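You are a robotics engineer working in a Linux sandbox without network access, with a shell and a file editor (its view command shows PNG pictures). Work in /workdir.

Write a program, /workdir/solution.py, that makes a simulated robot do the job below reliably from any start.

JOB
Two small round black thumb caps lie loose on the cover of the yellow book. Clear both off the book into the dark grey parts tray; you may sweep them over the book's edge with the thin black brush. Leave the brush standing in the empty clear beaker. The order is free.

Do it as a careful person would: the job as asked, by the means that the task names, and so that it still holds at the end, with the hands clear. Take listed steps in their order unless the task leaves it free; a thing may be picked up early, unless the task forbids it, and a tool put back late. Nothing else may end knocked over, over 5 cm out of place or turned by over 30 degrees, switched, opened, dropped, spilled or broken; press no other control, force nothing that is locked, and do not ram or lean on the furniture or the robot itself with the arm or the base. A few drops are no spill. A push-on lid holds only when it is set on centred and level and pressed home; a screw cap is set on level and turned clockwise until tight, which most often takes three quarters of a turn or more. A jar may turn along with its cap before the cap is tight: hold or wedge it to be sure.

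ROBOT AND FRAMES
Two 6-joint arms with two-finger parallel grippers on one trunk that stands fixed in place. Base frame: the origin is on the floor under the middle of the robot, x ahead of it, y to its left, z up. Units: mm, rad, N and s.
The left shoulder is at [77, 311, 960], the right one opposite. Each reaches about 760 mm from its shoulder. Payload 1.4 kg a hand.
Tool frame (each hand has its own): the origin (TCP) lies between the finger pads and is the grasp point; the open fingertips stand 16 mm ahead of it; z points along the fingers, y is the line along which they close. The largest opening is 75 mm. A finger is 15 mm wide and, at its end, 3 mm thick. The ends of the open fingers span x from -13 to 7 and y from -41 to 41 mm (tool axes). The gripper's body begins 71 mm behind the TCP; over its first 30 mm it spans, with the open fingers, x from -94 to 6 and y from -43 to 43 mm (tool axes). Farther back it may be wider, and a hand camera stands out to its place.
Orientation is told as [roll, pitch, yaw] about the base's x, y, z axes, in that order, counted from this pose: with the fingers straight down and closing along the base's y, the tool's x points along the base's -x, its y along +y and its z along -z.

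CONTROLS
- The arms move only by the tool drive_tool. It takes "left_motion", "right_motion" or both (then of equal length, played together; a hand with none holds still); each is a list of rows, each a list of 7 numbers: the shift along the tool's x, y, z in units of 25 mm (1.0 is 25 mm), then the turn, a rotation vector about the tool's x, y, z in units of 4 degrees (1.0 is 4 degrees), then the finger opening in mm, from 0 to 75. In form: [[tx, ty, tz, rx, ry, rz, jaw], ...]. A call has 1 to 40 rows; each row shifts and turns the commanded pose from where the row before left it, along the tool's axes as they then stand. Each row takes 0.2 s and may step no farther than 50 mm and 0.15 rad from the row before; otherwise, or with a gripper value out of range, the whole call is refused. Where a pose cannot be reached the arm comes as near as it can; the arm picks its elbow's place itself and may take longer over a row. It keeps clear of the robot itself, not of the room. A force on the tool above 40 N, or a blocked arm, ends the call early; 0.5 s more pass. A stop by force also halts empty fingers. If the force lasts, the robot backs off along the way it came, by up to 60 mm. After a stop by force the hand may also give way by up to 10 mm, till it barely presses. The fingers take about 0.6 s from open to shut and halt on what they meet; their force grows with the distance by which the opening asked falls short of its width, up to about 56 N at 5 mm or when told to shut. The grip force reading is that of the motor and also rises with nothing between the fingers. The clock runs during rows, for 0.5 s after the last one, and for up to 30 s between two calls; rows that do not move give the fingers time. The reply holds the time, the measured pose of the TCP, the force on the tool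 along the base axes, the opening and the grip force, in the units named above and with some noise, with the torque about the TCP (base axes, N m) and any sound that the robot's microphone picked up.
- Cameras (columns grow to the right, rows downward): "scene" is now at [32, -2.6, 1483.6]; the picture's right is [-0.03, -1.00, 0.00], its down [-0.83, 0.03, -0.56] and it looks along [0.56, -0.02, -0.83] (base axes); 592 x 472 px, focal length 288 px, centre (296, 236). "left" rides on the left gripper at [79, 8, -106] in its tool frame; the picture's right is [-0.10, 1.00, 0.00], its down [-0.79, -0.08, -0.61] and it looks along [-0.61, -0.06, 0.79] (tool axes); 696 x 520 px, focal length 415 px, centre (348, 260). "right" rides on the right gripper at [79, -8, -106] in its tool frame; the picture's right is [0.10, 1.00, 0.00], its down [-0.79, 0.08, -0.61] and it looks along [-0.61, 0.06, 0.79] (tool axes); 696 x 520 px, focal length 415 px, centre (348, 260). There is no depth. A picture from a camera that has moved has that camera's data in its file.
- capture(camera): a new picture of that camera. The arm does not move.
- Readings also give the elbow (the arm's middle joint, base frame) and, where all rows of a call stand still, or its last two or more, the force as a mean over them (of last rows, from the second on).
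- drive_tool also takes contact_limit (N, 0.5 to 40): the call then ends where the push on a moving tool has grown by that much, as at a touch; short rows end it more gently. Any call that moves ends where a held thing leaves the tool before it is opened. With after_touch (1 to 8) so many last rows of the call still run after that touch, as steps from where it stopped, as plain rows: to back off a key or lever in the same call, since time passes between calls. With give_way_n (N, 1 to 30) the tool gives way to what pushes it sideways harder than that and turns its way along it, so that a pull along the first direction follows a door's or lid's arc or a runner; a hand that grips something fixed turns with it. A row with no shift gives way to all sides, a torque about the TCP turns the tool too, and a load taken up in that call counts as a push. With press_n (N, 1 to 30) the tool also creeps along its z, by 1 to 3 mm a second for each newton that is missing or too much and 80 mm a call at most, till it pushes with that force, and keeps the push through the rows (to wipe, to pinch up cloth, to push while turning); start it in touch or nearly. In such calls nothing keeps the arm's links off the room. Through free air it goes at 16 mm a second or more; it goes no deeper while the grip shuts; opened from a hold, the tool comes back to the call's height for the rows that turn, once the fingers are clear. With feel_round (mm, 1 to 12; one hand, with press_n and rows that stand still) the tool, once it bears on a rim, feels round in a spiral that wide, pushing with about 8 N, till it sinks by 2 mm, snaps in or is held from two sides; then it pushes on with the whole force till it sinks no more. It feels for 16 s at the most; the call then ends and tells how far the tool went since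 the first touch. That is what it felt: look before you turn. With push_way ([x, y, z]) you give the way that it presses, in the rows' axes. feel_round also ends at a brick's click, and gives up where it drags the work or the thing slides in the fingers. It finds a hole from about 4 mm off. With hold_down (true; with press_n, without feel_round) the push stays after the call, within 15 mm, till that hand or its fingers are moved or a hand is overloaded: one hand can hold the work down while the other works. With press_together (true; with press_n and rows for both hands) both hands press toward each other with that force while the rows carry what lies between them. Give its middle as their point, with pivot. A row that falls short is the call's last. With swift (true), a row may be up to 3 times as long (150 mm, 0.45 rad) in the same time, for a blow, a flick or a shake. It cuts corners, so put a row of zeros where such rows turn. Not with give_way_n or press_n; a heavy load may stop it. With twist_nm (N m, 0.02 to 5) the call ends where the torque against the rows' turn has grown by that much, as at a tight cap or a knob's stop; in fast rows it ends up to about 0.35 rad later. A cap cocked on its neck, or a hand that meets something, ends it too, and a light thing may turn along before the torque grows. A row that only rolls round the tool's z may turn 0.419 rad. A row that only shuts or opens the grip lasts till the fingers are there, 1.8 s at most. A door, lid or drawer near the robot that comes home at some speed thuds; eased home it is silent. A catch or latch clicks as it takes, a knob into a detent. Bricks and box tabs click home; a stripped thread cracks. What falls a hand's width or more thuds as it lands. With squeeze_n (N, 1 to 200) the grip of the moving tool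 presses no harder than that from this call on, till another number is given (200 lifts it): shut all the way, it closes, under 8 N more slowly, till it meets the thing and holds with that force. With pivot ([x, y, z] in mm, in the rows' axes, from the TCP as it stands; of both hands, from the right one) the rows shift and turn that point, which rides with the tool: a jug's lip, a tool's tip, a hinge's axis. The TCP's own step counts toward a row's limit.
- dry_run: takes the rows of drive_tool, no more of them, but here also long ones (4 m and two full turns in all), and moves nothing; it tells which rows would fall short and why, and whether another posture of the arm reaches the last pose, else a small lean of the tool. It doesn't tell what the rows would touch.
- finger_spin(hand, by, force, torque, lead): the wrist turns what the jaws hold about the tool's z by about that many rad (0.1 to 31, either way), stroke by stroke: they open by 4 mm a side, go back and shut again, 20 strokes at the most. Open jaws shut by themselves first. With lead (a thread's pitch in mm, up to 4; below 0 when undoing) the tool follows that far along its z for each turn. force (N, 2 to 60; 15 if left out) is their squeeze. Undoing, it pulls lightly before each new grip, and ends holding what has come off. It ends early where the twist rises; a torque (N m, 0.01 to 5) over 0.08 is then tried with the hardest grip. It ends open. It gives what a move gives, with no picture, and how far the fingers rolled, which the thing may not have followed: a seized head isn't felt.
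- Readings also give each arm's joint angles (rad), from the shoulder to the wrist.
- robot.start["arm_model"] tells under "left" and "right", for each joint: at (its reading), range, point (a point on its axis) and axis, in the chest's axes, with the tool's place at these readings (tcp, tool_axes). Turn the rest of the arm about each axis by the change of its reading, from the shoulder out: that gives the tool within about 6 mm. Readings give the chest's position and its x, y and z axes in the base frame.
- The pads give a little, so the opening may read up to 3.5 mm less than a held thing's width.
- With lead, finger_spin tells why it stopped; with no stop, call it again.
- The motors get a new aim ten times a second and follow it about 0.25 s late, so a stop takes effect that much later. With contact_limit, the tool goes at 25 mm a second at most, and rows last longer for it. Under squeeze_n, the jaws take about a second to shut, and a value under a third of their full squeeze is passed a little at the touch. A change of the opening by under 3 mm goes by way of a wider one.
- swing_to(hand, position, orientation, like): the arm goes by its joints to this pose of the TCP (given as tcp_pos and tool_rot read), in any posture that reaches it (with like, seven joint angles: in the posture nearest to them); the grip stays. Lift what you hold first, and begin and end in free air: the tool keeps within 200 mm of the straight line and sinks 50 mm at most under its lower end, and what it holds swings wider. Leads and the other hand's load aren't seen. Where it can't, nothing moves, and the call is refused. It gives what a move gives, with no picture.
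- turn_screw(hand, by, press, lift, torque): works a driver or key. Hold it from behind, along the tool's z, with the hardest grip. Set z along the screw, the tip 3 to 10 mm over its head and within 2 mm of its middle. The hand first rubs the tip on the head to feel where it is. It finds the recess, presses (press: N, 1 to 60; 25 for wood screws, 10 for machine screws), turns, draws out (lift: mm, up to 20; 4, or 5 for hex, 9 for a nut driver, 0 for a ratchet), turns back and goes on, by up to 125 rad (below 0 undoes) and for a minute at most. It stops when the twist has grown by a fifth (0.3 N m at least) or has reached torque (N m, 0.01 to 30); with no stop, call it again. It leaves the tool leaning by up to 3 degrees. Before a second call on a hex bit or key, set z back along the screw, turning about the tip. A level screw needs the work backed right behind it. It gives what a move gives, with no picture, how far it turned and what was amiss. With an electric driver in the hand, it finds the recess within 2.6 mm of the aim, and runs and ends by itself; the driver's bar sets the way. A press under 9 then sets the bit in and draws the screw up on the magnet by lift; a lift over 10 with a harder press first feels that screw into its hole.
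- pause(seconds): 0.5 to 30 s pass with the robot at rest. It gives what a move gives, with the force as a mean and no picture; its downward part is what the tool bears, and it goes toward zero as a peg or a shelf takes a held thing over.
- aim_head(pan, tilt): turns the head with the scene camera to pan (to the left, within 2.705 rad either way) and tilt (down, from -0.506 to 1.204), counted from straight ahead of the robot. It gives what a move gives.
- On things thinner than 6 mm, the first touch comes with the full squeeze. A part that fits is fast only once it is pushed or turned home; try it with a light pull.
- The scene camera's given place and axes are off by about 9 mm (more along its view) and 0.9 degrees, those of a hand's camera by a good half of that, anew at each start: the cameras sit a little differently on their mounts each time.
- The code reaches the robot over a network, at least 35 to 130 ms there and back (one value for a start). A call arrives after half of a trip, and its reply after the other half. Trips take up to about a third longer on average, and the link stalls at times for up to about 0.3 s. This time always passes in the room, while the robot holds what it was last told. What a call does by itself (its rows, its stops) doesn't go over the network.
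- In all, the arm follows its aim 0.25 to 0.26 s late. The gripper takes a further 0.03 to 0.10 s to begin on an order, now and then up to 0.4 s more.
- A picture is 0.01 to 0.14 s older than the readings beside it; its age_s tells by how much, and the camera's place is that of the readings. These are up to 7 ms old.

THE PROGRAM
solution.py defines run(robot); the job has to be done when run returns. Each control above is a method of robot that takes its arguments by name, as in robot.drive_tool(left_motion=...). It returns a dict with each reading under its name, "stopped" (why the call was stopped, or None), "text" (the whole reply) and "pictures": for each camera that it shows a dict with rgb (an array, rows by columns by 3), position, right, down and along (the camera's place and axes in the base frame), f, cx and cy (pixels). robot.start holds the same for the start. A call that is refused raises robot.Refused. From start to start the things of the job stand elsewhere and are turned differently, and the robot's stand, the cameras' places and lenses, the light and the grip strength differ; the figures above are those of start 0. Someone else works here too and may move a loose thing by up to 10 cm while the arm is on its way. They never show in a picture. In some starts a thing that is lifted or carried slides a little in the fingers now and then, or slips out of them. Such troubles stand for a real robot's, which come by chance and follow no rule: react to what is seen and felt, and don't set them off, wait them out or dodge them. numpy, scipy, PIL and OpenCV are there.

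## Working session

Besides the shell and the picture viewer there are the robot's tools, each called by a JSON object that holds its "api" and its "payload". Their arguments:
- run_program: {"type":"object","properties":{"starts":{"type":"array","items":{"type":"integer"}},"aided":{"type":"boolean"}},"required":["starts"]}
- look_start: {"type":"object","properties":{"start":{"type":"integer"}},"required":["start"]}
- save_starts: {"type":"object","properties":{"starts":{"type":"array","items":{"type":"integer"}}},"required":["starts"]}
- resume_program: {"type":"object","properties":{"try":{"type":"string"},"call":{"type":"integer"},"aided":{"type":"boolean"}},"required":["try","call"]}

Start 0 reads:
time_s: 0.0
left_tcp_pos: [260.0, 462.6, 1018.9]
left_tool_rot: [0.014, 0.003, 0.002]
left_force: [0.1, -0.2, 0.0]
left_torque: [0.0, 0.0, -0.01]
left_width: 74.9
left_finger_force: 0.0
left_joint angles: [-0.579, 0.086, 0.0, 1.581, 1.47, 1.585, -0.578]
left_elbow: [96.2, 323.0, 1222.9]
right_tcp_pos: [305.1, -134.6, 971.5]
right_tool_rot: [0.007, -0.004, 0.002]
right_force: [0.4, 0.6, 0.0]
right_torque: [0.05, -0.01, 0.02]
right_width: 74.9
right_finger_force: 0.0
right_joint angles: [0.518, 0.229, 0.0, 1.604, 1.306, 1.566, 0.517]
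right_elbow: [129.0, -260.9, 1216.7]
chest position: [0.2, -0.1, 960.1]
chest axes: [[1.0, -0.0002, 0.0], [0.0002, 1.0, 0.0], [0.0, 0.0, 1.0]]
head pan, tilt: [-0.035, 0.979]
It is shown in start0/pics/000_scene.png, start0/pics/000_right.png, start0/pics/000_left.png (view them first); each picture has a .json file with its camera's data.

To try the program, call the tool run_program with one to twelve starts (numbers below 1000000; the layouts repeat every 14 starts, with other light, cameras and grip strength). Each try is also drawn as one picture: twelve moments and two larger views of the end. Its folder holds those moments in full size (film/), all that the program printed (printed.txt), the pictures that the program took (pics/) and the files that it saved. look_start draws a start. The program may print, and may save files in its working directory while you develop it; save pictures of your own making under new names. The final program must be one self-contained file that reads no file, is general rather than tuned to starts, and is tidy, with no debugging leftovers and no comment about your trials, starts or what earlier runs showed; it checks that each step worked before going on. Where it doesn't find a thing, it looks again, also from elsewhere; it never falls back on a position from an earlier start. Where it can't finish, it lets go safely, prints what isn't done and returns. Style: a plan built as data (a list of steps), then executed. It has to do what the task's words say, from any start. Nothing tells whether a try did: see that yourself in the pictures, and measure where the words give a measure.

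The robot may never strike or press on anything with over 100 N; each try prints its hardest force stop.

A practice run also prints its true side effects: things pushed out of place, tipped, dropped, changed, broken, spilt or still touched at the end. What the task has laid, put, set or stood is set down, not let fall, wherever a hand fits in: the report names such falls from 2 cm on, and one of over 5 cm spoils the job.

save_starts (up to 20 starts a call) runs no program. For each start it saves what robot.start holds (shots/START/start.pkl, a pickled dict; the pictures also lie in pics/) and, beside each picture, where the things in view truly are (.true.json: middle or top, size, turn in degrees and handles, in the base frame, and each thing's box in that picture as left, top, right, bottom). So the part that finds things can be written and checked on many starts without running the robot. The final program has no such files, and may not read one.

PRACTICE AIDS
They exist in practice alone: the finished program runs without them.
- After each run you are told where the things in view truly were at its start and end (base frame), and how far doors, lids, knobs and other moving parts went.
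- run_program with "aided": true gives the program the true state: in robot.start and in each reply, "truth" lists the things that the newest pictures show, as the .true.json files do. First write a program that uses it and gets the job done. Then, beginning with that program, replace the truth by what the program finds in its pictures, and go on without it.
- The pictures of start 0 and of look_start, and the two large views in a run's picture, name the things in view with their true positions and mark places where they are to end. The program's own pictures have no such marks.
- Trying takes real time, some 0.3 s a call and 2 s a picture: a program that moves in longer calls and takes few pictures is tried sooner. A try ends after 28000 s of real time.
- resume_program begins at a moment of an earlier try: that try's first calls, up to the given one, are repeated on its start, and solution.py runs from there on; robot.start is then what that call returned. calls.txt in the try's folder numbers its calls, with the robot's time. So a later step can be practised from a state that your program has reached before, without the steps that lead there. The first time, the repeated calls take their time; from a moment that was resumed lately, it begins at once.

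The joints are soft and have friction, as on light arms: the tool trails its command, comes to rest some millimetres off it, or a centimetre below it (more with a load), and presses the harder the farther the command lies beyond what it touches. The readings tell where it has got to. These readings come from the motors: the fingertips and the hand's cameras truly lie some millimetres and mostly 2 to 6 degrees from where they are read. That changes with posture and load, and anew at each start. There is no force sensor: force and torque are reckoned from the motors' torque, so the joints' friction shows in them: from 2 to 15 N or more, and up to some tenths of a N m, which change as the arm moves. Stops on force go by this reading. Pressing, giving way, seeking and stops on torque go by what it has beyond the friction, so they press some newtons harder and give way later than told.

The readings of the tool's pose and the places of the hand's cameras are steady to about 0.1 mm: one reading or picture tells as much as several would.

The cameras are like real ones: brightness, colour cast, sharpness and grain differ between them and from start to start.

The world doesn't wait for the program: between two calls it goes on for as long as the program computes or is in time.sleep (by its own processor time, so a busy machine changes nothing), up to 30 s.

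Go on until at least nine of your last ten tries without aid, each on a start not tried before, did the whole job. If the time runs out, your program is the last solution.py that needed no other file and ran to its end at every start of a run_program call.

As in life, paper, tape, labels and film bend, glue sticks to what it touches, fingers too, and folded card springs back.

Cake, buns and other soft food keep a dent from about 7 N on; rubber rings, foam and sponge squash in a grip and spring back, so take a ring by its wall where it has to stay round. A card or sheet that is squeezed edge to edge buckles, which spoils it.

```bash
cd /workdir; ls -laR . | head -50; for f in start0/pics/*.json; do echo $f; cat $f; echo; done; nproc; python3 -c "import cv2, scipy, numpy; print(cv2.__version__, scipy.__version__, numpy.__version__)"
```

```text
.:
total 16
drwxr-xr-x  4 agent agent 4096 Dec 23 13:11 .
drwxr-xr-x 22 root  root  4096 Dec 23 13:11 ..
drwxr-xr-x  2 agent agent 4096 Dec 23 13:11 pics
drwxr-xr-x  3 agent agent 4096 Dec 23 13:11 start0

./pics:
total 8
drwxr-xr-x 2 agent agent 4096 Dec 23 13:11 .
drwxr-xr-x 4 agent agent 4096 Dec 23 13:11 ..

./start0:
total 12
drwxr-xr-x 3 agent agent 4096 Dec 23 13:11 .
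drwxr-xr-x 4 agent agent 4096 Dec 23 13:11 ..
drwxr-xr-x 2 agent agent 4096 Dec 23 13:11 pics

./start0/pics:
total 1232
drwxr-xr-x 2 agent agent   4096 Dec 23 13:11 .
drwxr-xr-x 3 agent agent   4096 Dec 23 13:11 ..
-rw-r--r-- 1 agent agent    196 Jan  1  1970 000_left.json
-rw-r--r-- 1 agent agent 444620 Jan  1  1970 000_left.png
-rw-r--r-- 1 agent agent    195 Jan  1  1970 000_right.json
-rw-r--r-- 1 agent agent 388814 Jan  1  1970 000_right.png
-rw-r--r-- 1 agent agent    195 Jan  1  1970 000_scene.json
-rw-r--r-- 1 agent agent 402651 Jan  1  1970 000_scene.png
start0/pics/000_left.json
{"position": [182.0, 469.3, 1125.2], "right": [0.0937, 0.9955, 0.0143], "down": [0.7896, -0.083, 0.6079], "along": [0.6064, -0.0457, -0.7939], "f": 414.7, "cx": 348.0, "cy": 260.0, "age_s": 0.035}
start0/pics/000_right.json
{"position": [225.6, -142.8, 1077.8], "right": [-0.101, 0.9949, 0.0069], "down": [0.785, 0.0754, 0.6148], "along": [0.6111, 0.0675, -0.7887], "f": 414.7, "cx": 348.0, "cy": 260.0, "age_s": 0.032}
start0/pics/000_scene.json
{"position": [32.0, -2.6, 1483.6], "right": [-0.0343, -0.9994, 0.0], "down": [-0.8299, 0.0285, -0.5572], "along": [0.5569, -0.0191, -0.8303], "f": 288.1, "cx": 296.0, "cy": 236.0, "age_s": 0.039}
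2
4.12.0 1.16.1 2.3.5
```

View /workdir/start0/pics/000_scene.png

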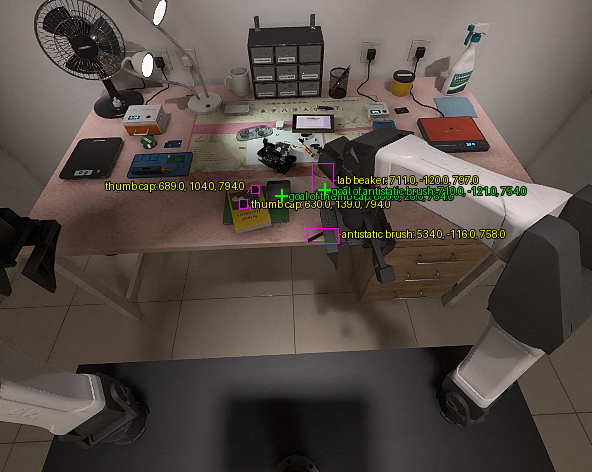

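View /workdir/start0/pics/000_right.png

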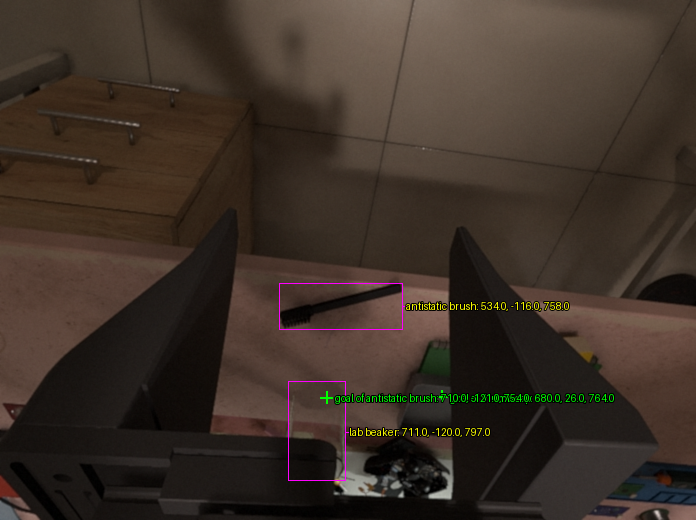

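View /workdir/start0/pics/000_left.png

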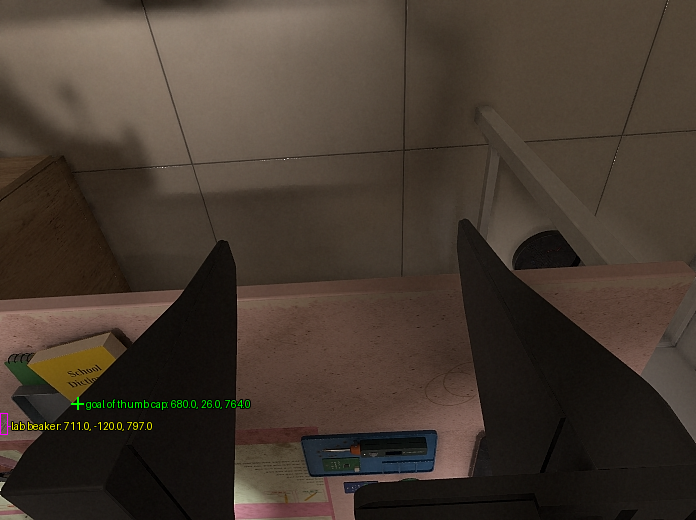

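{"api": "save_starts", "payload": {"starts": [0,1,2,3,4,5,6,7,8,9,10,11,12,13,14,15,16,17,18,19]}}

```text
shots/0: start.pkl, pics/000_scene.true.json, pics/000_right.true.json, pics/000_left.true.json
shots/1: start.pkl, pics/000_scene.true.json, pics/000_right.true.json, pics/000_left.true.json
shots/2: start.pkl, pics/000_scene.true.json, pics/000_right.true.json, pics/000_left.true.json
shots/3: start.pkl, pics/000_scene.true.json, pics/000_right.true.json, pics/000_left.true.json
shots/4: start.pkl, pics/000_scene.true.json, pics/000_right.true.json, pics/000_left.true.json
shots/5: start.pkl, pics/000_scene.true.json, pics/000_right.true.json, pics/000_left.true.json
shots/6: start.pkl, pics/000_scene.true.json, pics/000_right.true.json, pics/000_left.true.json
shots/7: start.pkl, pics/000_scene.true.json, pics/000_right.true.json, pics/000_left.true.json
shots/8: start.pkl, pics/000_scene.true.json, pics/000_right.true.json, pics/000_left.true.json
shots/9: start.pkl, pics/000_scene.true.json, pics/000_right.true.json, pics/000_left.true.json
shots/10: start.pkl, pics/000_scene.true.json, pics/000_right.true.json, pics/000_left.true.json
shots/11: start.pkl, pics/000_scene.true.json, pics/000_right.true.json, pics/000_left.true.json
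shots/12: start.pkl, pics/000_scene.true.json, pics/000_right.true.json, pics/000_left.true.json
shots/13: start.pkl, pics/000_scene.true.json, pics/000_right.true.json, pics/000_left.true.json
shots/14: start.pkl, pics/000_scene.true.json, pics/000_right.true.json, pics/000_left.true.json
shots/15: start.pkl, pics/000_scene.true.json, pics/000_right.true.json, pics/000_left.true.json
shots/16: start.pkl, pics/000_scene.true.json, pics/000_right.true.json, pics/000_left.true.json
shots/17: start.pkl, pics/000_scene.true.json, pics/000_right.true.json, pics/000_left.true.json
shots/18: start.pkl, pics/000_scene.true.json, pics/000_right.true.json, pics/000_left.true.json
shots/19: start.pkl, pics/000_scene.true.json, pics/000_right.true.json, pics/000_left.true.json
```

```bash
cd /workdir; ls shots/0/pics; cat shots/0/pics/*.true.json; python3 -c "
import pickle
d=pickle.load(open('shots/0/start.pkl','rb'))
for k,v in d.items():
    if k=='pictures':
        for c,p in v.items(): print(c,{a:(b if a!='rgb' else b.shape) for a,b in p.items()})
    else: print(k,repr(v))
"
```

```text
000_left.json
000_left.png
000_left.true.json
000_right.json
000_right.png
000_right.true.json
000_scene.json
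000_scene.png
000_scene.true.json
{"time_s": 0.0, "things": [{"name": "thumb cap", "centre": [630.0, 139.0, 794.0], "size": [25.0, 25.0, 18.0], "yaw": -145.0, "tilt": 0, "foot_top_z": [785.0, 803.0]}, {"name": "grey parts tray", "top": [680.0, 26.0, 764.0], "size": [100.0, 70.0], "yaw": 0.0}, {"name": "thumb cap", "centre": [689.0, 104.0, 794.0], "size": [25.0, 25.0, 18.0], "yaw": 140.0, "tilt": 0, "foot_top_z": [785.0, 803.0]}, {"name": "antistatic brush", "centre": [534.0, -116.0, 758.0], "size": [138.0, 14.0, 17.0], "yaw": -63.0, "tilt": 0, "foot_top_z": [750.0, 767.0]}, {"name": "beaker", "top": [710.0, -121.0, 754.0], "size": [47.0, 47.0], "yaw": -128.0}, {"name": "lab beaker", "centre": [711.0, -120.0, 797.0], "size": [75.0, 71.0, 95.0], "yaw": -128.0, "tilt": 0, "foot_top_z": [750.0, 845.0], "box": [0, 413, 7, 434]}]}{"time_s": 0.0, "things": [{"name": "thumb cap", "centre": [630.0, 139.0, 794.0], "size": [25.0, 25.0, 18.0], "yaw": -145.0, "tilt": 0, "foot_top_z": [785.0, 803.0]}, {"name": "grey parts tray", "top": [680.0, 26.0, 764.0], "size": [100.0, 70.0], "yaw": 0.0}, {"name": "thumb cap", "centre": [689.0, 104.0, 794.0], "size": [25.0, 25.0, 18.0], "yaw": 140.0, "tilt": 0, "foot_top_z": [785.0, 803.0]}, {"name": "antistatic brush", "centre": [534.0, -116.0, 758.0], "size": [138.0, 14.0, 17.0], "yaw": -63.0, "tilt": 0, "foot_top_z": [750.0, 767.0], "box": [279, 283, 402, 329]}, {"name": "beaker", "top": [710.0, -121.0, 754.0], "size": [47.0, 47.0], "yaw": -128.0}, {"name": "lab beaker", "centre": [711.0, -120.0, 797.0], "size": [75.0, 71.0, 95.0], "yaw": -128.0, "tilt": 0, "foot_top_z": [750.0, 845.0], "box": [288, 381, 345, 480]}]}{"time_s": 0.0, "things": [{"name": "thumb cap", "centre": [630.0, 139.0, 794.0], "size": [25.0, 25.0, 18.0], "yaw": -145.0, "tilt":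 0, "foot_top_z": [785.0, 803.0], "box": [239, 199, 247, 208]}, {"name": "grey parts tray", "top": [680.0, 26.0, 764.0], "size": [100.0, 70.0], "yaw": 0.0}, {"name": "thumb cap", "centre": [689.0, 104.0, 794.0], "size": [25.0, 25.0, 18.0], "yaw": 140.0, "tilt": 0, "foot_top_z": [785.0, 803.0], "box": [251, 185, 259, 193]}, {"name": "antistatic brush", "centre": [534.0, -116.0, 758.0], "size": [138.0, 14.0, 17.0], "yaw": -63.0, "tilt": 0, "foot_top_z": [750.0, 767.0], "box": [307, 228, 338, 243]}, {"name": "beaker", "top": [710.0, -121.0, 754.0], "size": [47.0, 47.0], "yaw": -128.0}, {"name": "lab beaker", "centre": [711.0, -120.0, 797.0], "size": [75.0, 71.0, 95.0], "yaw": -128.0, "tilt": 0, "foot_top_z": [750.0, 845.0], "box": [312, 163, 333, 197]}]}stopped None
text 'time_s: 0.0\nleft_tcp_pos: [260.0, 462.6, 1018.9]\nleft_tool_rot: [0.014, 0.003, 0.002]\nleft_force: [0.1, -0.2, 0.0]\nleft_torque: [0.0, 0.0, -0.01]\nleft_width: 74.9\nleft_finger_force: 0.0\nleft_joint angles: [-0.579, 0.086, 0.0, 1.581, 1.47, 1.585, -0.578]\nleft_elbow: [96.2, 323.0, 1222.9]\nright_tcp_pos: [305.1, -134.6, 971.5]\nright_tool_rot: [0.007, -0.004, 0.002]\nright_force: [0.4, 0.6, 0.0]\nright_torque: [0.05, -0.01, 0.02]\nright_width: 74.9\nright_finger_force: 0.0\nright_joint angles: [0.518, 0.229, 0.0, 1.604, 1.306, 1.566, 0.517]\nright_elbow: [129.0, -260.9, 1216.7]\nchest position: [0.2, -0.1, 960.1]\nchest axes: [[1.0, -0.0002, 0.0], [0.0002, 1.0, 0.0], [0.0, 0.0, 1.0]]\nhead pan, tilt: [-0.035, 0.979]'
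time_s 0.0
left_tcp_pos [260.0, 462.6, 1018.9]
left_tool_rot [0.014, 0.003, 0.002]
left_force [0.1, -0.2, 0.0]
left_torque [0.0, 0.0, -0.01]
left_width 74.9
left_finger_force 0.0
left_joint angles [-0.579, 0.086, 0.0, 1.581, 1.47, 1.585, -0.578]
left_elbow [96.2, 323.0, 1222.9]
right_tcp_pos [305.1, -134.6, 971.5]
right_tool_rot [0.007, -0.004, 0.002]
right_force [0.4, 0.6, 0.0]
right_torque [0.05, -0.01, 0.02]
right_width 74.9
right_finger_force 0.0
right_joint angles [0.518, 0.229, 0.0, 1.604, 1.306, 1.566, 0.517]
right_elbow [129.0, -260.9, 1216.7]
chest position [0.2, -0.1, 960.1]
chest axes [[1.0, -0.0002, 0.0], [0.0002, 1.0, 0.0], [0.0, 0.0, 1.0]]
head pan, tilt [-0.035, 0.979]
scene {'position': array([  32. ,   -2.6, 1483.6]), 'right': array([-0.0343, -0.9994,  0.    ]), 'down': array([-0.8299,  0.0285, -0.5572]), 'along': array([ 0.5569, -0.0191, -0.8303]), 'f': 288.1, 'cx': 296.0, 'cy': 236.0, 'age_s': 0.039, 'rgb': (472, 592, 3)}
right {'position': array([ 225.6, -142.8, 1077.8]), 'right': array([-0.101 ,  0.9949,  0.0069]), 'down': array([0.785 , 0.0754, 0.6148]), 'along': array([ 0.6111,  0.0675, -0.7887]), 'f': 414.7, 'cx': 348.0, 'cy': 260.0, 'age_s': 0.032, 'rgb': (520, 696, 3)}
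left {'position': array([ 182. ,  469.3, 1125.2]), 'right': array([0.0937, 0.9955, 0.0143]), 'down': array([ 0.7896, -0.083 ,  0.6079]), 'along': array([ 0.6064, -0.0457, -0.7939]), 'f': 414.7, 'cx': 348.0, 'cy': 260.0, 'age_s': 0.035, 'rgb': (520, 696, 3)}
arm_model {'left': {'at': [-0.5798, 0.08535, 0.0, 1.58179, 1.46957, 1.58458, -0.57788], 'range': [[-2.58309, 3.01942], [-1.53589, 2.05949], [0.0, 0.0], [0.03491, 3.05433], [-1.53589, 1.53589], [0.03491, 3.10669], [-2.05949, 2.05949]], 'point': [[60.0, 300.0, -40.9], [76.7, 310.9, 0.0], [76.7, 310.9, 0.0], [95.6, 323.3, 263.0], [304.4, 460.0, 299.2], [337.8, 481.9, 225.4], [304.6, 460.7, 189.9]], 'axis': [[0.0, 0.0, -1.0], [-0.5478, 0.8366, 0.0], [0.0, 0.0, 0.0], [-0.5478, 0.8366, 0.0], [-0.5478, 0.8366, 0.0], [0.8366, 0.5478, 0.0047], [0.0035, -0.0141, 0.9999]], 'slides': [False, False, False, False, False, False, False], 'tcp': [260.1, 462.5, 59.0], 'tool_axes': [[-1.0, -0.002, 0.0035], [-0.0019, 0.9999, 0.0141], [-0.0035, 0.0141, -0.9999]]}, 'right': {'at': [0.51784, 0.22777, 0.0, 1.60326, 1.30481, 1.56608, 0.51644], 'range': [[-2.58309, 3.01942], [-1.53589, 2.05949], [0.0, 0.0], [0.03491, 3.05433], [-1.53589, 1.53589], [0.03491, 3.10669], [-2.05949, 2.05949]], 'point': [[60.0, -300.0, -40.9], [77.4, -290.1, 0.0], [77.4, -290.1, 0.0], [129.2, -260.6, 257.2], [348.3, -135.7, 252.1], [383.0, -116.0, 178.3], [348.8, -135.3, 142.8]], 'axis': [[0.0, 0.0, 1.0], [-0.495, 0.8689, 0.0], [0.0, 0.0, 0.0], [-0.495, 0.8689, 0.0], [-0.495, 0.8689, 0.0], [-0.8689, -0.495, -0.0058], [0.0028, 0.0069, -1.0]], 'slides': [False, False, False, False, False, False, False], 'tcp': [305.1, -134.4, 11.7], 'tool_axes': [[-1.0, -0.0015, -0.0028], [-0.0015, 1.0, 0.0069], [0.0028, 0.0069, -1.0]]}}
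```

```bash
cd /workdir; python3 -c "
import json,pickle
for s in range(20):
    t=json.load(open(f'shots/{s}/pics/000_scene.true.json'))
    d=pickle.load(open(f'shots/{s}/start.pkl','rb'))
    print(s, d['left_tcp_pos'], d['right_tcp_pos'], d['head pan, tilt'], d['chest position'], d['pictures']['scene']['position'], d['pictures']['scene']['f'], d['pictures']['right']['f'])
    for th in t['things']:
        print('    ',th['name'],th.get('centre',th.get('top')),th['size'],th['yaw'],th.get('tilt'),th.get('foot_top_z'))
"
python3 -c "
from PIL import Image
ims=[Image.open(f'/workdir/shots/{s}/pics/000_scene.png').crop((130,70,450,290)).resize((640,440),Image.LANCZOS) for s in range(20)]
for k in range(3):
    W=Image.new('RGB',(1920,1320))
    for i,im in enumerate(ims[k*9:k*9+9]): W.paste(im,((i%3)*640,(i//3)*440))
    W.save(f'/workdir/pics/mont{k}.png')
"
```

```text
0 [260.0, 462.6, 1018.9] [305.1, -134.6, 971.5] [-0.035, 0.979] [0.2, -0.1, 960.1] [  32.    -2.6 1483.6] 288.1 414.7
     thumb cap [630.0, 139.0, 794.0] [25.0, 25.0, 18.0] -145.0 0 [785.0, 803.0]
     grey parts tray [680.0, 26.0, 764.0] [100.0, 70.0] 0.0 None None
     thumb cap [689.0, 104.0, 794.0] [25.0, 25.0, 18.0] 140.0 0 [785.0, 803.0]
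     antistatic brush [534.0, -116.0, 758.0] [138.0, 14.0, 17.0] -63.0 0 [750.0, 767.0]
     beaker [710.0, -121.0, 754.0] [47.0, 47.0] -128.0 None None
     lab beaker [711.0, -120.0, 797.0] [75.0, 71.0, 95.0] -128.0 0 [750.0, 845.0]
1 [258.8, 469.5, 970.5] [320.4, -90.4, 971.8] [-0.215, 0.881] [-0.1, -0.1, 960.0] [  36.7  -17.9 1491.5] 304.3 414.7
     thumb cap [636.0, 226.0, 794.0] [25.0, 25.0, 18.0] 77.0 0 [785.0, 803.0]
     grey parts tray [630.0, 77.0, 764.0] [100.0, 70.0] 0.0 None None
     thumb cap [585.0, 133.0, 794.0] [25.0, 25.0, 18.0] 49.0 0 [785.0, 803.0]
     antistatic brush [532.0, -89.0, 758.0] [138.0, 14.0, 17.0] -157.0 0 [750.0, 767.0]
     lab beaker [638.0, -256.0, 797.0] [75.0, 71.0, 95.0] -98.0 0 [750.0, 845.0]
     parts tray [630.0, 77.0, 771.0] [110.0, 80.0, 16.0] 0.0 0 [763.0, 779.0]
     paperback [584.0, 174.0, 774.0] [22.0, 112.0, 178.0] 170.0 90 [763.0, 785.0]
     notebook [600.0, 150.0, 756.0] [155.0, 210.0, 13.0] 0.0 0 [750.0, 763.0]
2 [298.2, 145.3, 971.6] [344.5, -194.3, 971.6] [0.12, 0.99] [-0.0, -0.0, 959.9] [  30.8    9.3 1482.9] 270.0 414.7
     thumb cap [622.0, 102.0, 794.0] [25.0, 25.0, 18.0] 179.0 0 [785.0, 803.0]
     grey parts tray [680.0, 27.0, 764.0] [100.0, 70.0] 0.0 None None
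     thumb cap [593.0, 148.0, 794.0] [25.0, 25.0, 18.0] -34.0 0 [785.0, 803.0]
     antistatic brush [671.0, -112.0, 758.0] [138.0, 14.0, 17.0] 174.0 0 [750.0, 767.0]
     beaker [618.0, -259.0, 754.0] [47.0, 47.0] -179.0 None None
     lab beaker [620.0, -259.0, 797.0] [75.0, 71.0, 95.0] -179.0 0 [750.0, 845.0]
     paperback [634.0, 124.0, 774.0] [22.0, 112.0, 178.0] 170.0 90 [763.0, 785.0]
     notebook [650.0, 100.0, 756.0] [155.0, 210.0, 13.0] 0.0 0 [750.0, 763.0]
     parts tray [680.0, 27.0, 771.0] [110.0, 80.0, 16.0] 0.0 0 [763.0, 779.0]
3 [261.5, 460.9, 1014.1] [296.3, -156.2, 1008.1] [0.176, 1.075] [-0.1, 0.1, 959.9] [  23.8   12.4 1476.5] 260.4 414.7
     thumb cap [601.0, 156.0, 794.0] [25.0, 25.0, 18.0] 17.0 0 [785.0, 803.0]
     grey parts tray [630.0, 26.0, 764.0] [100.0, 70.0] 0.0 None None
     thumb cap [646.0, 124.0, 794.0] [25.0, 25.0, 18.0] -85.0 0 [785.0, 803.0]
     antistatic brush [517.0, -214.0, 758.0] [138.0, 14.0, 17.0] 140.0 0 [750.0, 767.0]
     beaker [667.0, -104.0, 754.0] [47.0, 47.0] -87.0 None None
     lab beaker [667.0, -102.0, 797.0] [75.0, 71.0, 95.0] -87.0 0 [750.0, 845.0]
4 [298.6, 143.7, 971.4] [305.3, -127.2, 971.4] [-0.195, 0.789] [0.0, 0.0, 960.0] [  42.4  -17.5 1499.7] 299.0 414.7
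     thumb cap [573.0, 99.0, 794.0] [25.0, 25.0, 18.0] 46.0 0 [785.0, 803.0]
     grey parts tray [630.0, -24.0, 764.0] [100.0, 70.0] 0.0 None None
     thumb cap [636.0, 122.0, 794.0] [25.0, 25.0, 18.0] 41.0 0 [785.0, 803.0]
     antistatic brush [479.0, -120.0, 758.0] [138.0, 14.0, 17.0] 84.0 0 [750.0, 767.0]
     beaker [665.0, -174.0, 754.0] [47.0, 47.0] -12.0 None None
     paperback [584.0, 74.0, 774.0] [22.0, 112.0, 178.0] 167.0 90 [763.0, 785.0]
     notebook [600.0, 50.0, 756.0] [155.0, 210.0, 13.0] 0.0 0 [750.0, 763.0]
     parts tray [630.0, -24.0, 771.0] [110.0, 80.0, 16.0] 0.0 0 [763.0, 779.0]
     lab beaker [663.0, -174.0, 797.0] [75.0, 71.0, 95.0] -12.0 0 [750.0, 845.0]
5 [256.6, 469.5, 970.0] [304.4, -135.1, 971.6] [-0.225, 0.887] [0.1, -0.2, 960.0] [  36.2  -18.9 1491.1] 247.2 414.7
     thumb cap [514.0, 191.0, 794.0] [25.0, 25.0, 18.0] -167.0 0 [785.0, 803.0]
     grey parts tray [630.0, 76.0, 764.0] [100.0, 70.0] 0.0 None None
     thumb cap [626.0, 211.0, 794.0] [25.0, 25.0, 18.0] 39.0 0 [785.0, 803.0]
     antistatic brush [598.0, -94.0, 758.0] [138.0, 14.0, 17.0] -105.0 0 [750.0, 767.0]
     beaker [704.0, -253.0, 754.0] [47.0, 47.0] 179.0 None None
     parts tray [630.0, 76.0, 771.0] [110.0, 80.0, 16.0] 0.0 0 [763.0, 779.0]
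6 [296.9, 152.0, 971.6] [305.0, -133.1, 971.2] [0.185, 0.833] [-0.0, 0.2, 960.1] [  40.3   16.1 1495.8] 296.0 414.7
     thumb cap [573.0, 162.0, 794.0] [25.0, 25.0, 18.0] 26.0 0 [785.0, 803.0]
     grey parts tray [630.0, 76.0, 764.0] [100.0, 70.0] 0.0 None None
     thumb cap [610.0, 208.0, 794.0] [25.0, 25.0, 18.0] 90.0 0 [785.0, 803.0]
     antistatic brush [506.0, -134.0, 758.0] [138.0, 14.0, 17.0] -105.0 0 [750.0, 767.0]
     beaker [674.0, -256.0, 754.0] [47.0, 47.0] -78.0 None None
     paperback [584.0, 174.0, 774.0] [22.0, 112.0, 178.0] 170.0 90 [763.0, 785.0]
     notebook [600.0, 150.0, 756.0] [155.0, 210.0, 13.0] 0.0 0 [750.0, 763.0]
     parts tray [630.0, 76.0, 771.0] [110.0, 80.0, 16.0] 0.0 0 [763.0, 779.0]
     lab beaker [674.0, -254.0, 797.0] [75.0, 71.0, 95.0] -78.0 0 [750.0, 845.0]
7 [329.9, 215.5, 971.6] [310.4, -120.6, 971.5] [0.234, 0.871] [-0.0, 0.0, 959.8] [  36.9   19.8 1492.4] 288.4 414.7
     thumb cap [465.0, 177.0, 794.0] [25.0, 25.0, 18.0] 18.0 0 [785.0, 803.0]
     grey parts tray [580.0, 76.0, 764.0] [100.0, 70.0] 0.0 None None
     thumb cap [536.0, 144.0, 794.0] [25.0, 25.0, 18.0] -75.0 0 [785.0, 803.0]
     antistatic brush [496.0, -135.0, 758.0] [138.0, 14.0, 17.0] 40.0 0 [750.0, 767.0]
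     beaker [634.0, -50.0, 754.0] [47.0, 47.0] 74.0 None None
     paperback [534.0, 174.0, 774.0] [22.0, 112.0, 178.0] 172.0 90 [763.0, 785.0]
     notebook [550.0, 150.0, 756.0] [155.0, 210.0, 13.0] 0.0 0 [750.0, 763.0]
     parts tray [580.0, 76.0, 771.0] [110.0, 80.0, 16.0] 0.0 0 [763.0, 779.0]
     lab beaker [633.0, -52.0, 797.0] [75.0, 71.0, 95.0] 74.0 0 [750.0, 845.0]
8 [255.4, 473.0, 969.8] [300.7, -141.8, 1022.5] [0.122, 1.037] [-0.1, -0.0, 959.9] [  27.3    9.  1479.3] 256.0 414.7
     thumb cap [465.0, 191.0, 794.0] [25.0, 25.0, 18.0] -164.0 0 [785.0, 803.0]
     grey parts tray [580.0, 76.0, 764.0] [100.0, 70.0] 0.0 None None
     thumb cap [590.0, 167.0, 794.0] [25.0, 25.0, 18.0] -60.0 0 [785.0, 803.0]
     antistatic brush [492.0, -197.0, 758.0] [138.0, 14.0, 17.0] 83.0 0 [750.0, 767.0]
     lab beaker [578.0, -129.0, 797.0] [75.0, 71.0, 95.0] 142.0 0 [750.0, 845.0]
     parts tray [580.0, 76.0, 771.0] [110.0, 80.0, 16.0] 0.0 0 [763.0, 779.0]
9 [270.6, 451.6, 971.3] [304.4, -132.8, 971.5] [-0.304, 0.794] [0.0, 0.1, 960.0] [  39.8  -26.9 1499.2] 244.6 414.7
     thumb cap [588.0, 85.0, 794.0] [25.0, 25.0, 18.0] -17.0 0 [785.0, 803.0]
     grey parts tray [630.0, 26.0, 764.0] [100.0, 70.0] 0.0 None None
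     thumb cap [521.0, 74.0, 794.0] [25.0, 25.0, 18.0] -60.0 0 [785.0, 803.0]
     antistatic brush [523.0, -100.0, 758.0] [138.0, 14.0, 17.0] 167.0 0 [750.0, 767.0]
     lab beaker [633.0, -247.0, 797.0] [75.0, 71.0, 95.0] -95.0 0 [750.0, 845.0]
     parts tray [630.0, 26.0, 771.0] [110.0, 80.0, 16.0] 0.0 0 [763.0, 779.0]
     paperback [584.0, 124.0, 774.0] [22.0, 112.0, 178.0] 174.0 90 [763.0, 785.0]
     notebook [600.0, 100.0, 756.0] [155.0, 210.0, 13.0] 0.0 0 [750.0, 763.0]
10 [269.9, 455.7, 970.1] [345.4, -191.8, 971.4] [0.035, 0.941] [-0.0, 0.0, 960.0] [  34.7    2.9 1486.6] 244.0 414.7
     thumb cap [500.0, 89.0, 794.0] [25.0, 25.0, 18.0] 60.0 0 [785.0, 803.0]
     grey parts tray [580.0, 27.0, 764.0] [100.0, 70.0] 0.0 None None
     thumb cap [570.0, 118.0, 794.0] [25.0, 25.0, 18.0] 167.0 0 [785.0, 803.0]
     antistatic brush [476.0, -147.0, 758.0] [138.0, 14.0, 17.0] 163.0 0 [750.0, 767.0]
     beaker [595.0, -203.0, 754.0] [47.0, 47.0] -176.0 None None
     lab beaker [597.0, -203.0, 797.0] [75.0, 71.0, 95.0] -176.0 0 [750.0, 845.0]
     parts tray [580.0, 27.0, 771.0] [110.0, 80.0, 16.0] 0.0 0 [763.0, 779.0]
     notebook [550.0, 100.0, 756.0] [155.0, 210.0, 13.0] 0.0 0 [750.0, 763.0]
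     paperback [534.0, 124.0, 774.0] [22.0, 112.0, 178.0] 172.0 90 [763.0, 785.0]
     pair of tweezers [732.0, -149.0, 755.0] [114.0, 3.0, 10.0] -134.0 0 [750.0, 760.0]Traceback (most recent call last):
  File "<string>", line 8, in <module>
    print('    ',th['name'],th.get('centre',th.get('top')),th['size'],th['yaw'],th.get('tilt'),th.get('foot_top_z'))
                                                           ~~^^^^^^^^
KeyError: 'size'
```

View /workdir/pics/mont0.png

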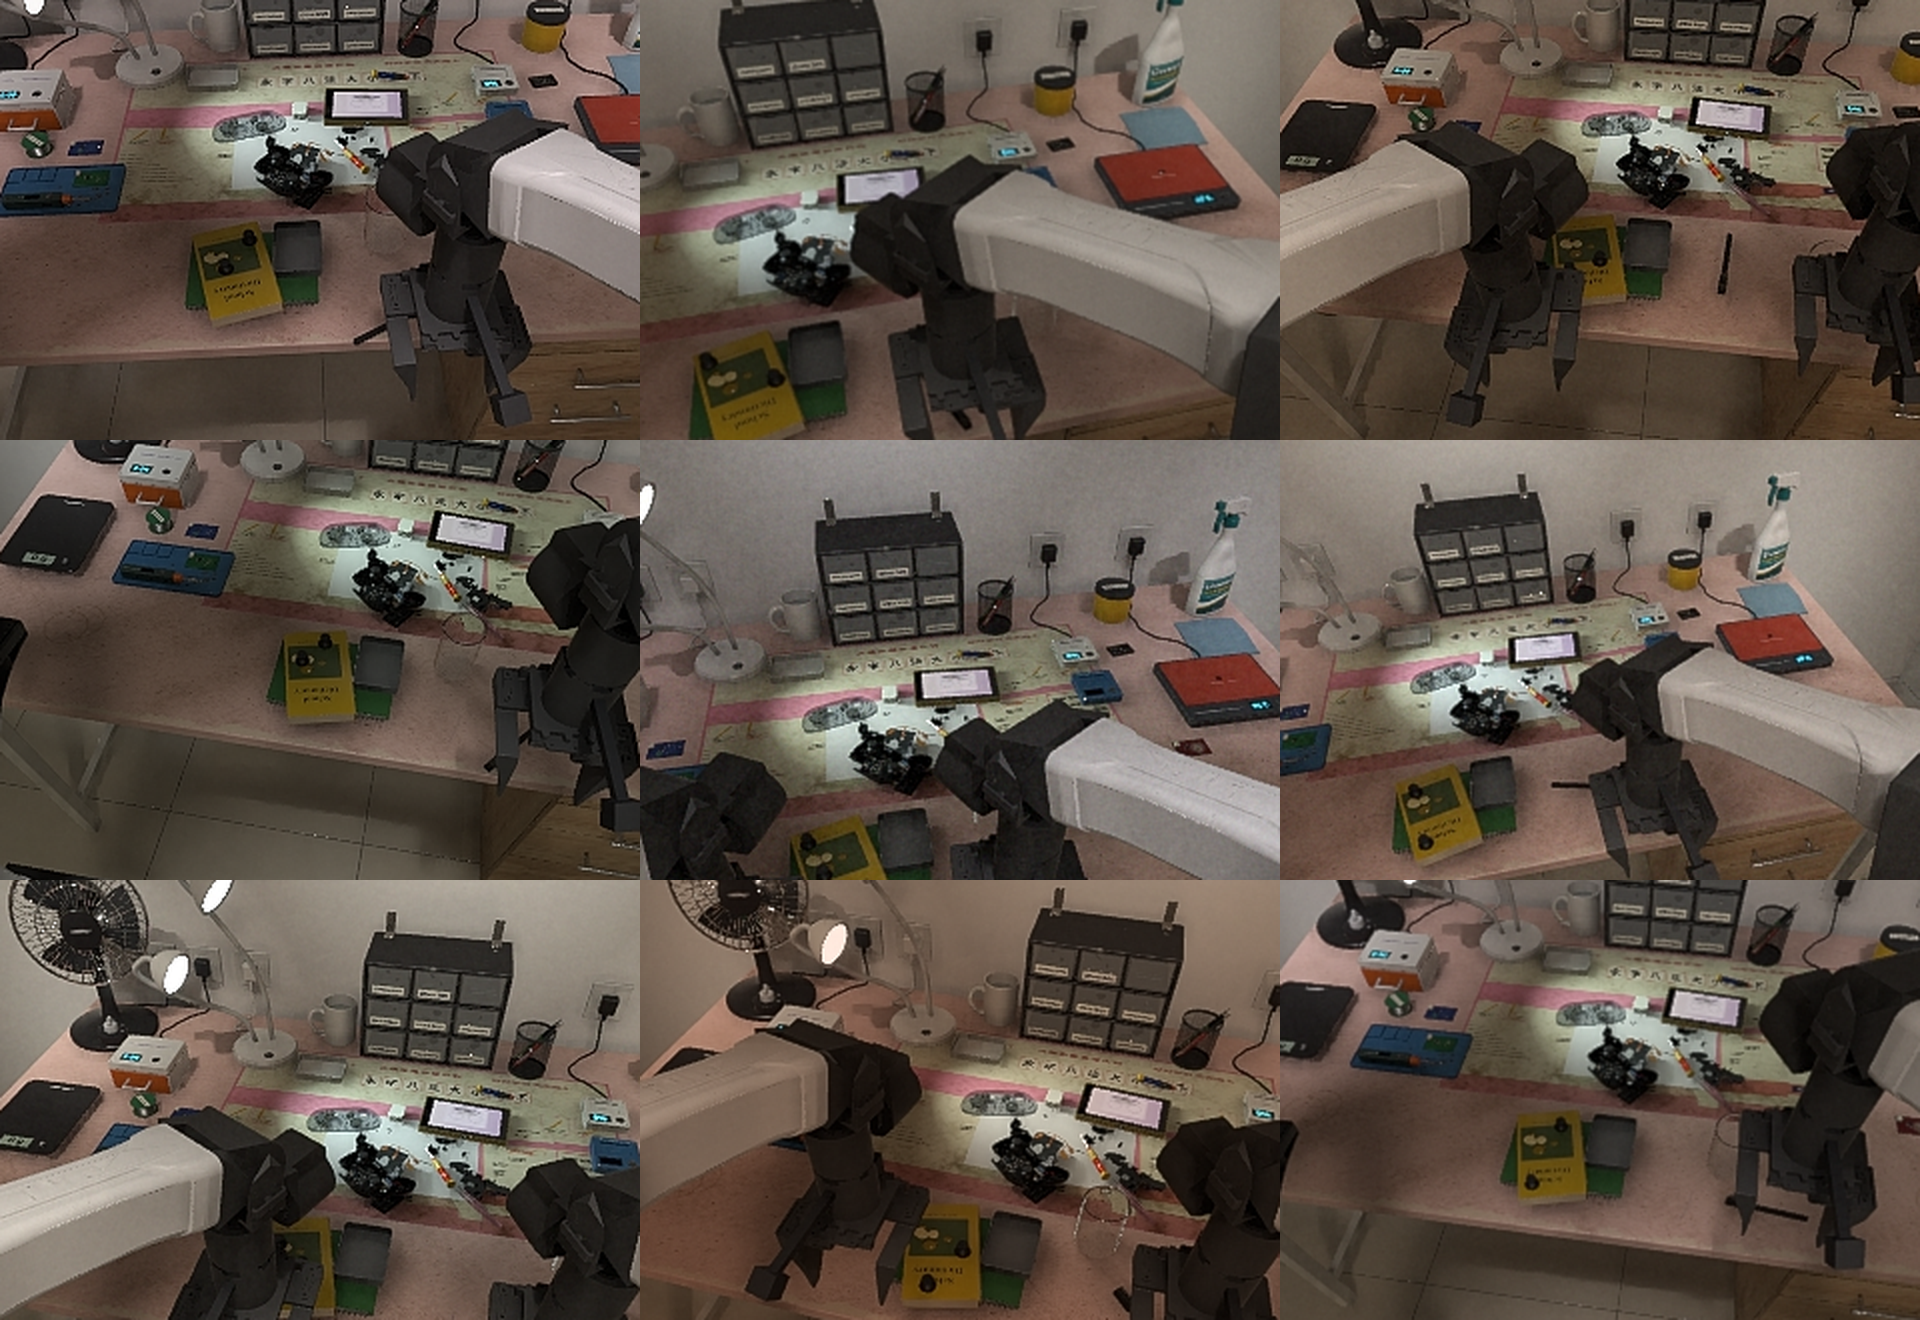

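```bash
cd /workdir; python3 -c "
import json,pickle
for s in range(10,20):
    t=json.load(open(f'shots/{s}/pics/000_scene.true.json'))
    d=pickle.load(open(f'shots/{s}/start.pkl','rb'))
    print(s, d['left_tcp_pos'], d['right_tcp_pos'], d['head pan, tilt'], d['chest position'], d['pictures']['scene']['f'], d['pictures']['right']['f'])
    for th in t['things']:
        print('    ',th['name'],th.get('centre',th.get('top')),th.get('size'),th.get('yaw'),th.get('tilt'),th.get('foot_top_z'))
"
python3 -c "
from PIL import Image
ims=[Image.open(f'/workdir/shots/{s}/pics/000_right.png') for s in (1,4,7,10)]
W=Image.new('RGB',(1392,1040))
for i,im in enumerate(ims): W.paste(im,((i%2)*696,(i//2)*520))
W.save(f'/workdir/pics/montr.png')
"
```

```text
10 [269.9, 455.7, 970.1] [345.4, -191.8, 971.4] [0.035, 0.941] [-0.0, 0.0, 960.0] 244.0 414.7
     thumb cap [500.0, 89.0, 794.0] [25.0, 25.0, 18.0] 60.0 0 [785.0, 803.0]
     grey parts tray [580.0, 27.0, 764.0] [100.0, 70.0] 0.0 None None
     thumb cap [570.0, 118.0, 794.0] [25.0, 25.0, 18.0] 167.0 0 [785.0, 803.0]
     antistatic brush [476.0, -147.0, 758.0] [138.0, 14.0, 17.0] 163.0 0 [750.0, 767.0]
     beaker [595.0, -203.0, 754.0] [47.0, 47.0] -176.0 None None
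     lab beaker [597.0, -203.0, 797.0] [75.0, 71.0, 95.0] -176.0 0 [750.0, 845.0]
     parts tray [580.0, 27.0, 771.0] [110.0, 80.0, 16.0] 0.0 0 [763.0, 779.0]
     notebook [550.0, 100.0, 756.0] [155.0, 210.0, 13.0] 0.0 0 [750.0, 763.0]
     paperback [534.0, 124.0, 774.0] [22.0, 112.0, 178.0] 172.0 90 [763.0, 785.0]
     pair of tweezers [732.0, -149.0, 755.0] [114.0, 3.0, 10.0] -134.0 0 [750.0, 760.0]
     tweezer leg [728.0, -161.0, 755.0] None None None None
11 [282.2, 434.1, 969.8] [327.3, -217.6, 971.3] [-0.291, 0.682] [0.0, 0.1, 960.1] 233.4 414.7
     thumb cap [522.0, 62.0, 794.0] [25.0, 25.0, 18.0] 68.0 0 [785.0, 803.0]
     grey parts tray [630.0, -24.0, 764.0] [100.0, 70.0] 0.0 None None
     thumb cap [601.0, 98.0, 794.0] [25.0, 25.0, 18.0] -125.0 0 [785.0, 803.0]
     antistatic brush [530.0, -262.0, 758.0] [138.0, 14.0, 17.0] -83.0 0 [750.0, 767.0]
     beaker [682.0, -248.0, 754.0] [47.0, 47.0] -179.0 None None
     lab beaker [684.0, -248.0, 797.0] [75.0, 71.0, 95.0] -179.0 0 [750.0, 845.0]
     parts tray [630.0, -24.0, 771.0] [110.0, 80.0, 16.0] 0.0 0 [763.0, 779.0]
     paperback [584.0, 74.0, 774.0] [22.0, 112.0, 178.0] 170.0 90 [763.0, 785.0]
     notebook [600.0, 50.0, 756.0] [155.0, 210.0, 13.0] 0.0 0 [750.0, 763.0]
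12 [265.9, 63.9, 971.7] [322.4, -226.3, 971.1] [-0.215, 0.897] [0.1, 0.0, 960.0] 244.6 414.7
     thumb cap [533.0, 43.0, 794.0] [25.0, 25.0, 18.0] -114.0 0 [785.0, 803.0]
     grey parts tray [630.0, -24.0, 764.0] [100.0, 70.0] 0.0 None None
     thumb cap [648.0, 121.0, 794.0] [25.0, 25.0, 18.0] 118.0 0 [785.0, 803.0]
     antistatic brush [549.0, -309.0, 758.0] [138.0, 14.0, 17.0] -116.0 0 [750.0, 767.0]
     beaker [591.0, -158.0, 754.0] [47.0, 47.0] 110.0 None None
     lab beaker [592.0, -160.0, 797.0] [75.0, 71.0, 95.0] 110.0 0 [750.0, 845.0]
     paperback [584.0, 74.0, 774.0] [22.0, 112.0, 178.0] 170.0 90 [763.0, 785.0]
     notebook [600.0, 50.0, 756.0] [155.0, 210.0, 13.0] 0.0 0 [750.0, 763.0]
     parts tray [630.0, -24.0, 771.0] [110.0, 80.0, 16.0] 0.0 0 [763.0, 779.0]
13 [314.2, 107.0, 972.5] [310.5, -121.1, 996.6] [-0.356, 0.981] [-0.0, 0.1, 960.0] 238.1 414.7
     thumb cap [593.0, 113.0, 794.0] [25.0, 25.0, 18.0] -168.0 0 [785.0, 803.0]
     grey parts tray [630.0, 27.0, 764.0] [100.0, 70.0] 0.0 None None
     thumb cap [640.0, 130.0, 794.0] [25.0, 25.0, 18.0] -29.0 0 [785.0, 803.0]
     antistatic brush [578.0, -74.0, 758.0] [138.0, 14.0, 17.0] -167.0 0 [750.0, 767.0]
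     beaker [613.0, -279.0, 754.0] [47.0, 47.0] -129.0 None None
     paperback [584.0, 124.0, 774.0] [22.0, 112.0, 178.0] 171.0 90 [763.0, 785.0]
     notebook [600.0, 100.0, 756.0] [155.0, 210.0, 13.0] 0.0 0 [750.0, 763.0]
     parts tray [630.0, 27.0, 771.0] [110.0, 80.0, 16.0] 0.0 0 [763.0, 779.0]
     lab beaker [614.0, -278.0, 797.0] [75.0, 71.0, 95.0] -129.0 0 [750.0, 845.0]
14 [260.6, 462.9, 1024.4] [257.7, -88.5, 1000.5] [0.278, 0.74] [-0.1, 0.0, 960.1] 254.8 414.7
     thumb cap [630.0, 139.0, 794.0] [25.0, 25.0, 18.0] -145.0 0 [785.0, 803.0]
     grey parts tray [680.0, 27.0, 764.0] [100.0, 70.0] 0.0 None None
     thumb cap [689.0, 104.0, 794.0] [25.0, 25.0, 18.0] 140.0 0 [785.0, 803.0]
     antistatic brush [534.0, -116.0, 758.0] [138.0, 14.0, 17.0] -63.0 0 [750.0, 767.0]
     beaker [710.0, -121.0, 754.0] [47.0, 47.0] -128.0 None None
15 [256.4, 466.2, 1014.3] [298.5, -148.8, 971.4] [0.12, 1.058] [-0.1, 0.0, 960.0] 288.8 414.7
     thumb cap [636.0, 226.0, 794.0] [25.0, 25.0, 18.0] 77.0 0 [785.0, 803.0]
     grey parts tray [630.0, 76.0, 764.0] [100.0, 70.0] 0.0 None None
     thumb cap [585.0, 133.0, 794.0] [25.0, 25.0, 18.0] 49.0 0 [785.0, 803.0]
     antistatic brush [532.0, -89.0, 758.0] [138.0, 14.0, 17.0] -157.0 0 [750.0, 767.0]
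     beaker [638.0, -258.0, 754.0] [47.0, 47.0] -98.0 None None
     lab beaker [638.0, -256.0, 797.0] [75.0, 71.0, 95.0] -98.0 0 [750.0, 845.0]
     parts tray [630.0, 76.0, 771.0] [110.0, 80.0, 16.0] 0.0 0 [763.0, 779.0]
16 [266.5, 455.3, 1011.1] [344.6, -193.5, 971.6] [0.119, 0.674] [0.0, 0.0, 960.0] 260.3 414.7
     thumb cap [622.0, 102.0, 794.0] [25.0, 25.0, 18.0] 179.0 0 [785.0, 803.0]
     grey parts tray [680.0, 27.0, 764.0] [100.0, 70.0] 0.0 None None
     thumb cap [593.0, 148.0, 794.0] [25.0, 25.0, 18.0] -34.0 0 [785.0, 803.0]
     antistatic brush [671.0, -112.0, 758.0] [138.0, 14.0, 17.0] 174.0 0 [750.0, 767.0]
     beaker [618.0, -259.0, 754.0] [47.0, 47.0] -179.0 None None
     lab beaker [620.0, -259.0, 797.0] [75.0, 71.0, 95.0] -179.0 0 [750.0, 845.0]
17 [263.5, 464.6, 1024.7] [314.9, -108.1, 971.8] [0.003, 0.922] [-0.1, -0.0, 959.8] 284.0 414.7
     thumb cap [601.0, 156.0, 794.0] [25.0, 25.0, 18.0] 17.0 0 [785.0, 803.0]
     grey parts tray [630.0, 26.0, 764.0] [100.0, 70.0] 0.0 None None
     thumb cap [646.0, 124.0, 794.0] [25.0, 25.0, 18.0] -85.0 0 [785.0, 803.0]
     antistatic brush [517.0, -214.0, 758.0] [138.0, 14.0, 17.0] 140.0 0 [750.0, 767.0]
     beaker [667.0, -104.0, 754.0] [47.0, 47.0] -87.0 None None
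     lab beaker [667.0, -102.0, 797.0] [75.0, 71.0, 95.0] -87.0 0 [750.0, 845.0]
     parts tray [630.0, 26.0, 771.0] [110.0, 80.0, 16.0] 0.0 0 [763.0, 779.0]
     paperback [584.0, 124.0, 774.0] [22.0, 112.0, 178.0] 169.0 90 [763.0, 785.0]
     notebook [600.0, 100.0, 756.0] [155.0, 210.0, 13.0] 0.0 0 [750.0, 763.0]
18 [266.5, 457.9, 968.9] [296.2, -153.1, 971.3] [-0.033, 0.866] [-0.1, -0.0, 960.1] 273.1 414.7
     thumb cap [573.0, 99.0, 794.0] [25.0, 25.0, 18.0] 46.0 0 [785.0, 803.0]
     grey parts tray [630.0, -24.0, 764.0] [100.0, 70.0] 0.0 None None
     thumb cap [636.0, 122.0, 794.0] [25.0, 25.0, 18.0] 41.0 0 [785.0, 803.0]
     antistatic brush [479.0, -120.0, 758.0] [138.0, 14.0, 17.0] 84.0 0 [750.0, 767.0]
     beaker [665.0, -174.0, 754.0] [47.0, 47.0] -12.0 None None
     lab beaker [663.0, -174.0, 797.0] [75.0, 71.0, 95.0] -12.0 0 [750.0, 845.0]
     parts tray [630.0, -24.0, 771.0] [110.0, 80.0, 16.0] 0.0 0 [763.0, 779.0]
     paperback [584.0, 74.0, 774.0] [22.0, 112.0, 178.0] 167.0 90 [763.0, 785.0]
     notebook [600.0, 50.0, 756.0] [155.0, 210.0, 13.0] 0.0 0 [750.0, 763.0]
19 [257.4, 471.2, 1016.7] [319.9, -92.1, 971.6] [0.017, 0.681] [0.0, 0.0, 960.1] 246.2 414.7
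     thumb cap [514.0, 191.0, 794.0] [25.0, 25.0, 18.0] -167.0 0 [785.0, 803.0]
     grey parts tray [630.0, 77.0, 764.0] [100.0, 70.0] 0.0 None None
     thumb cap [626.0, 211.0, 794.0] [25.0, 25.0, 18.0] 39.0 0 [785.0, 803.0]
     antistatic brush [598.0, -94.0, 758.0] [138.0, 14.0, 17.0] -105.0 0 [750.0, 767.0]
     parts tray [630.0, 77.0, 771.0] [110.0, 80.0, 16.0] 0.0 0 [763.0, 779.0]
     paperback [584.0, 174.0, 774.0] [22.0, 112.0, 178.0] 168.0 90 [763.0, 785.0]
     notebook [600.0, 150.0, 756.0] [155.0, 210.0, 13.0] 0.0 0 [750.0, 763.0]
```

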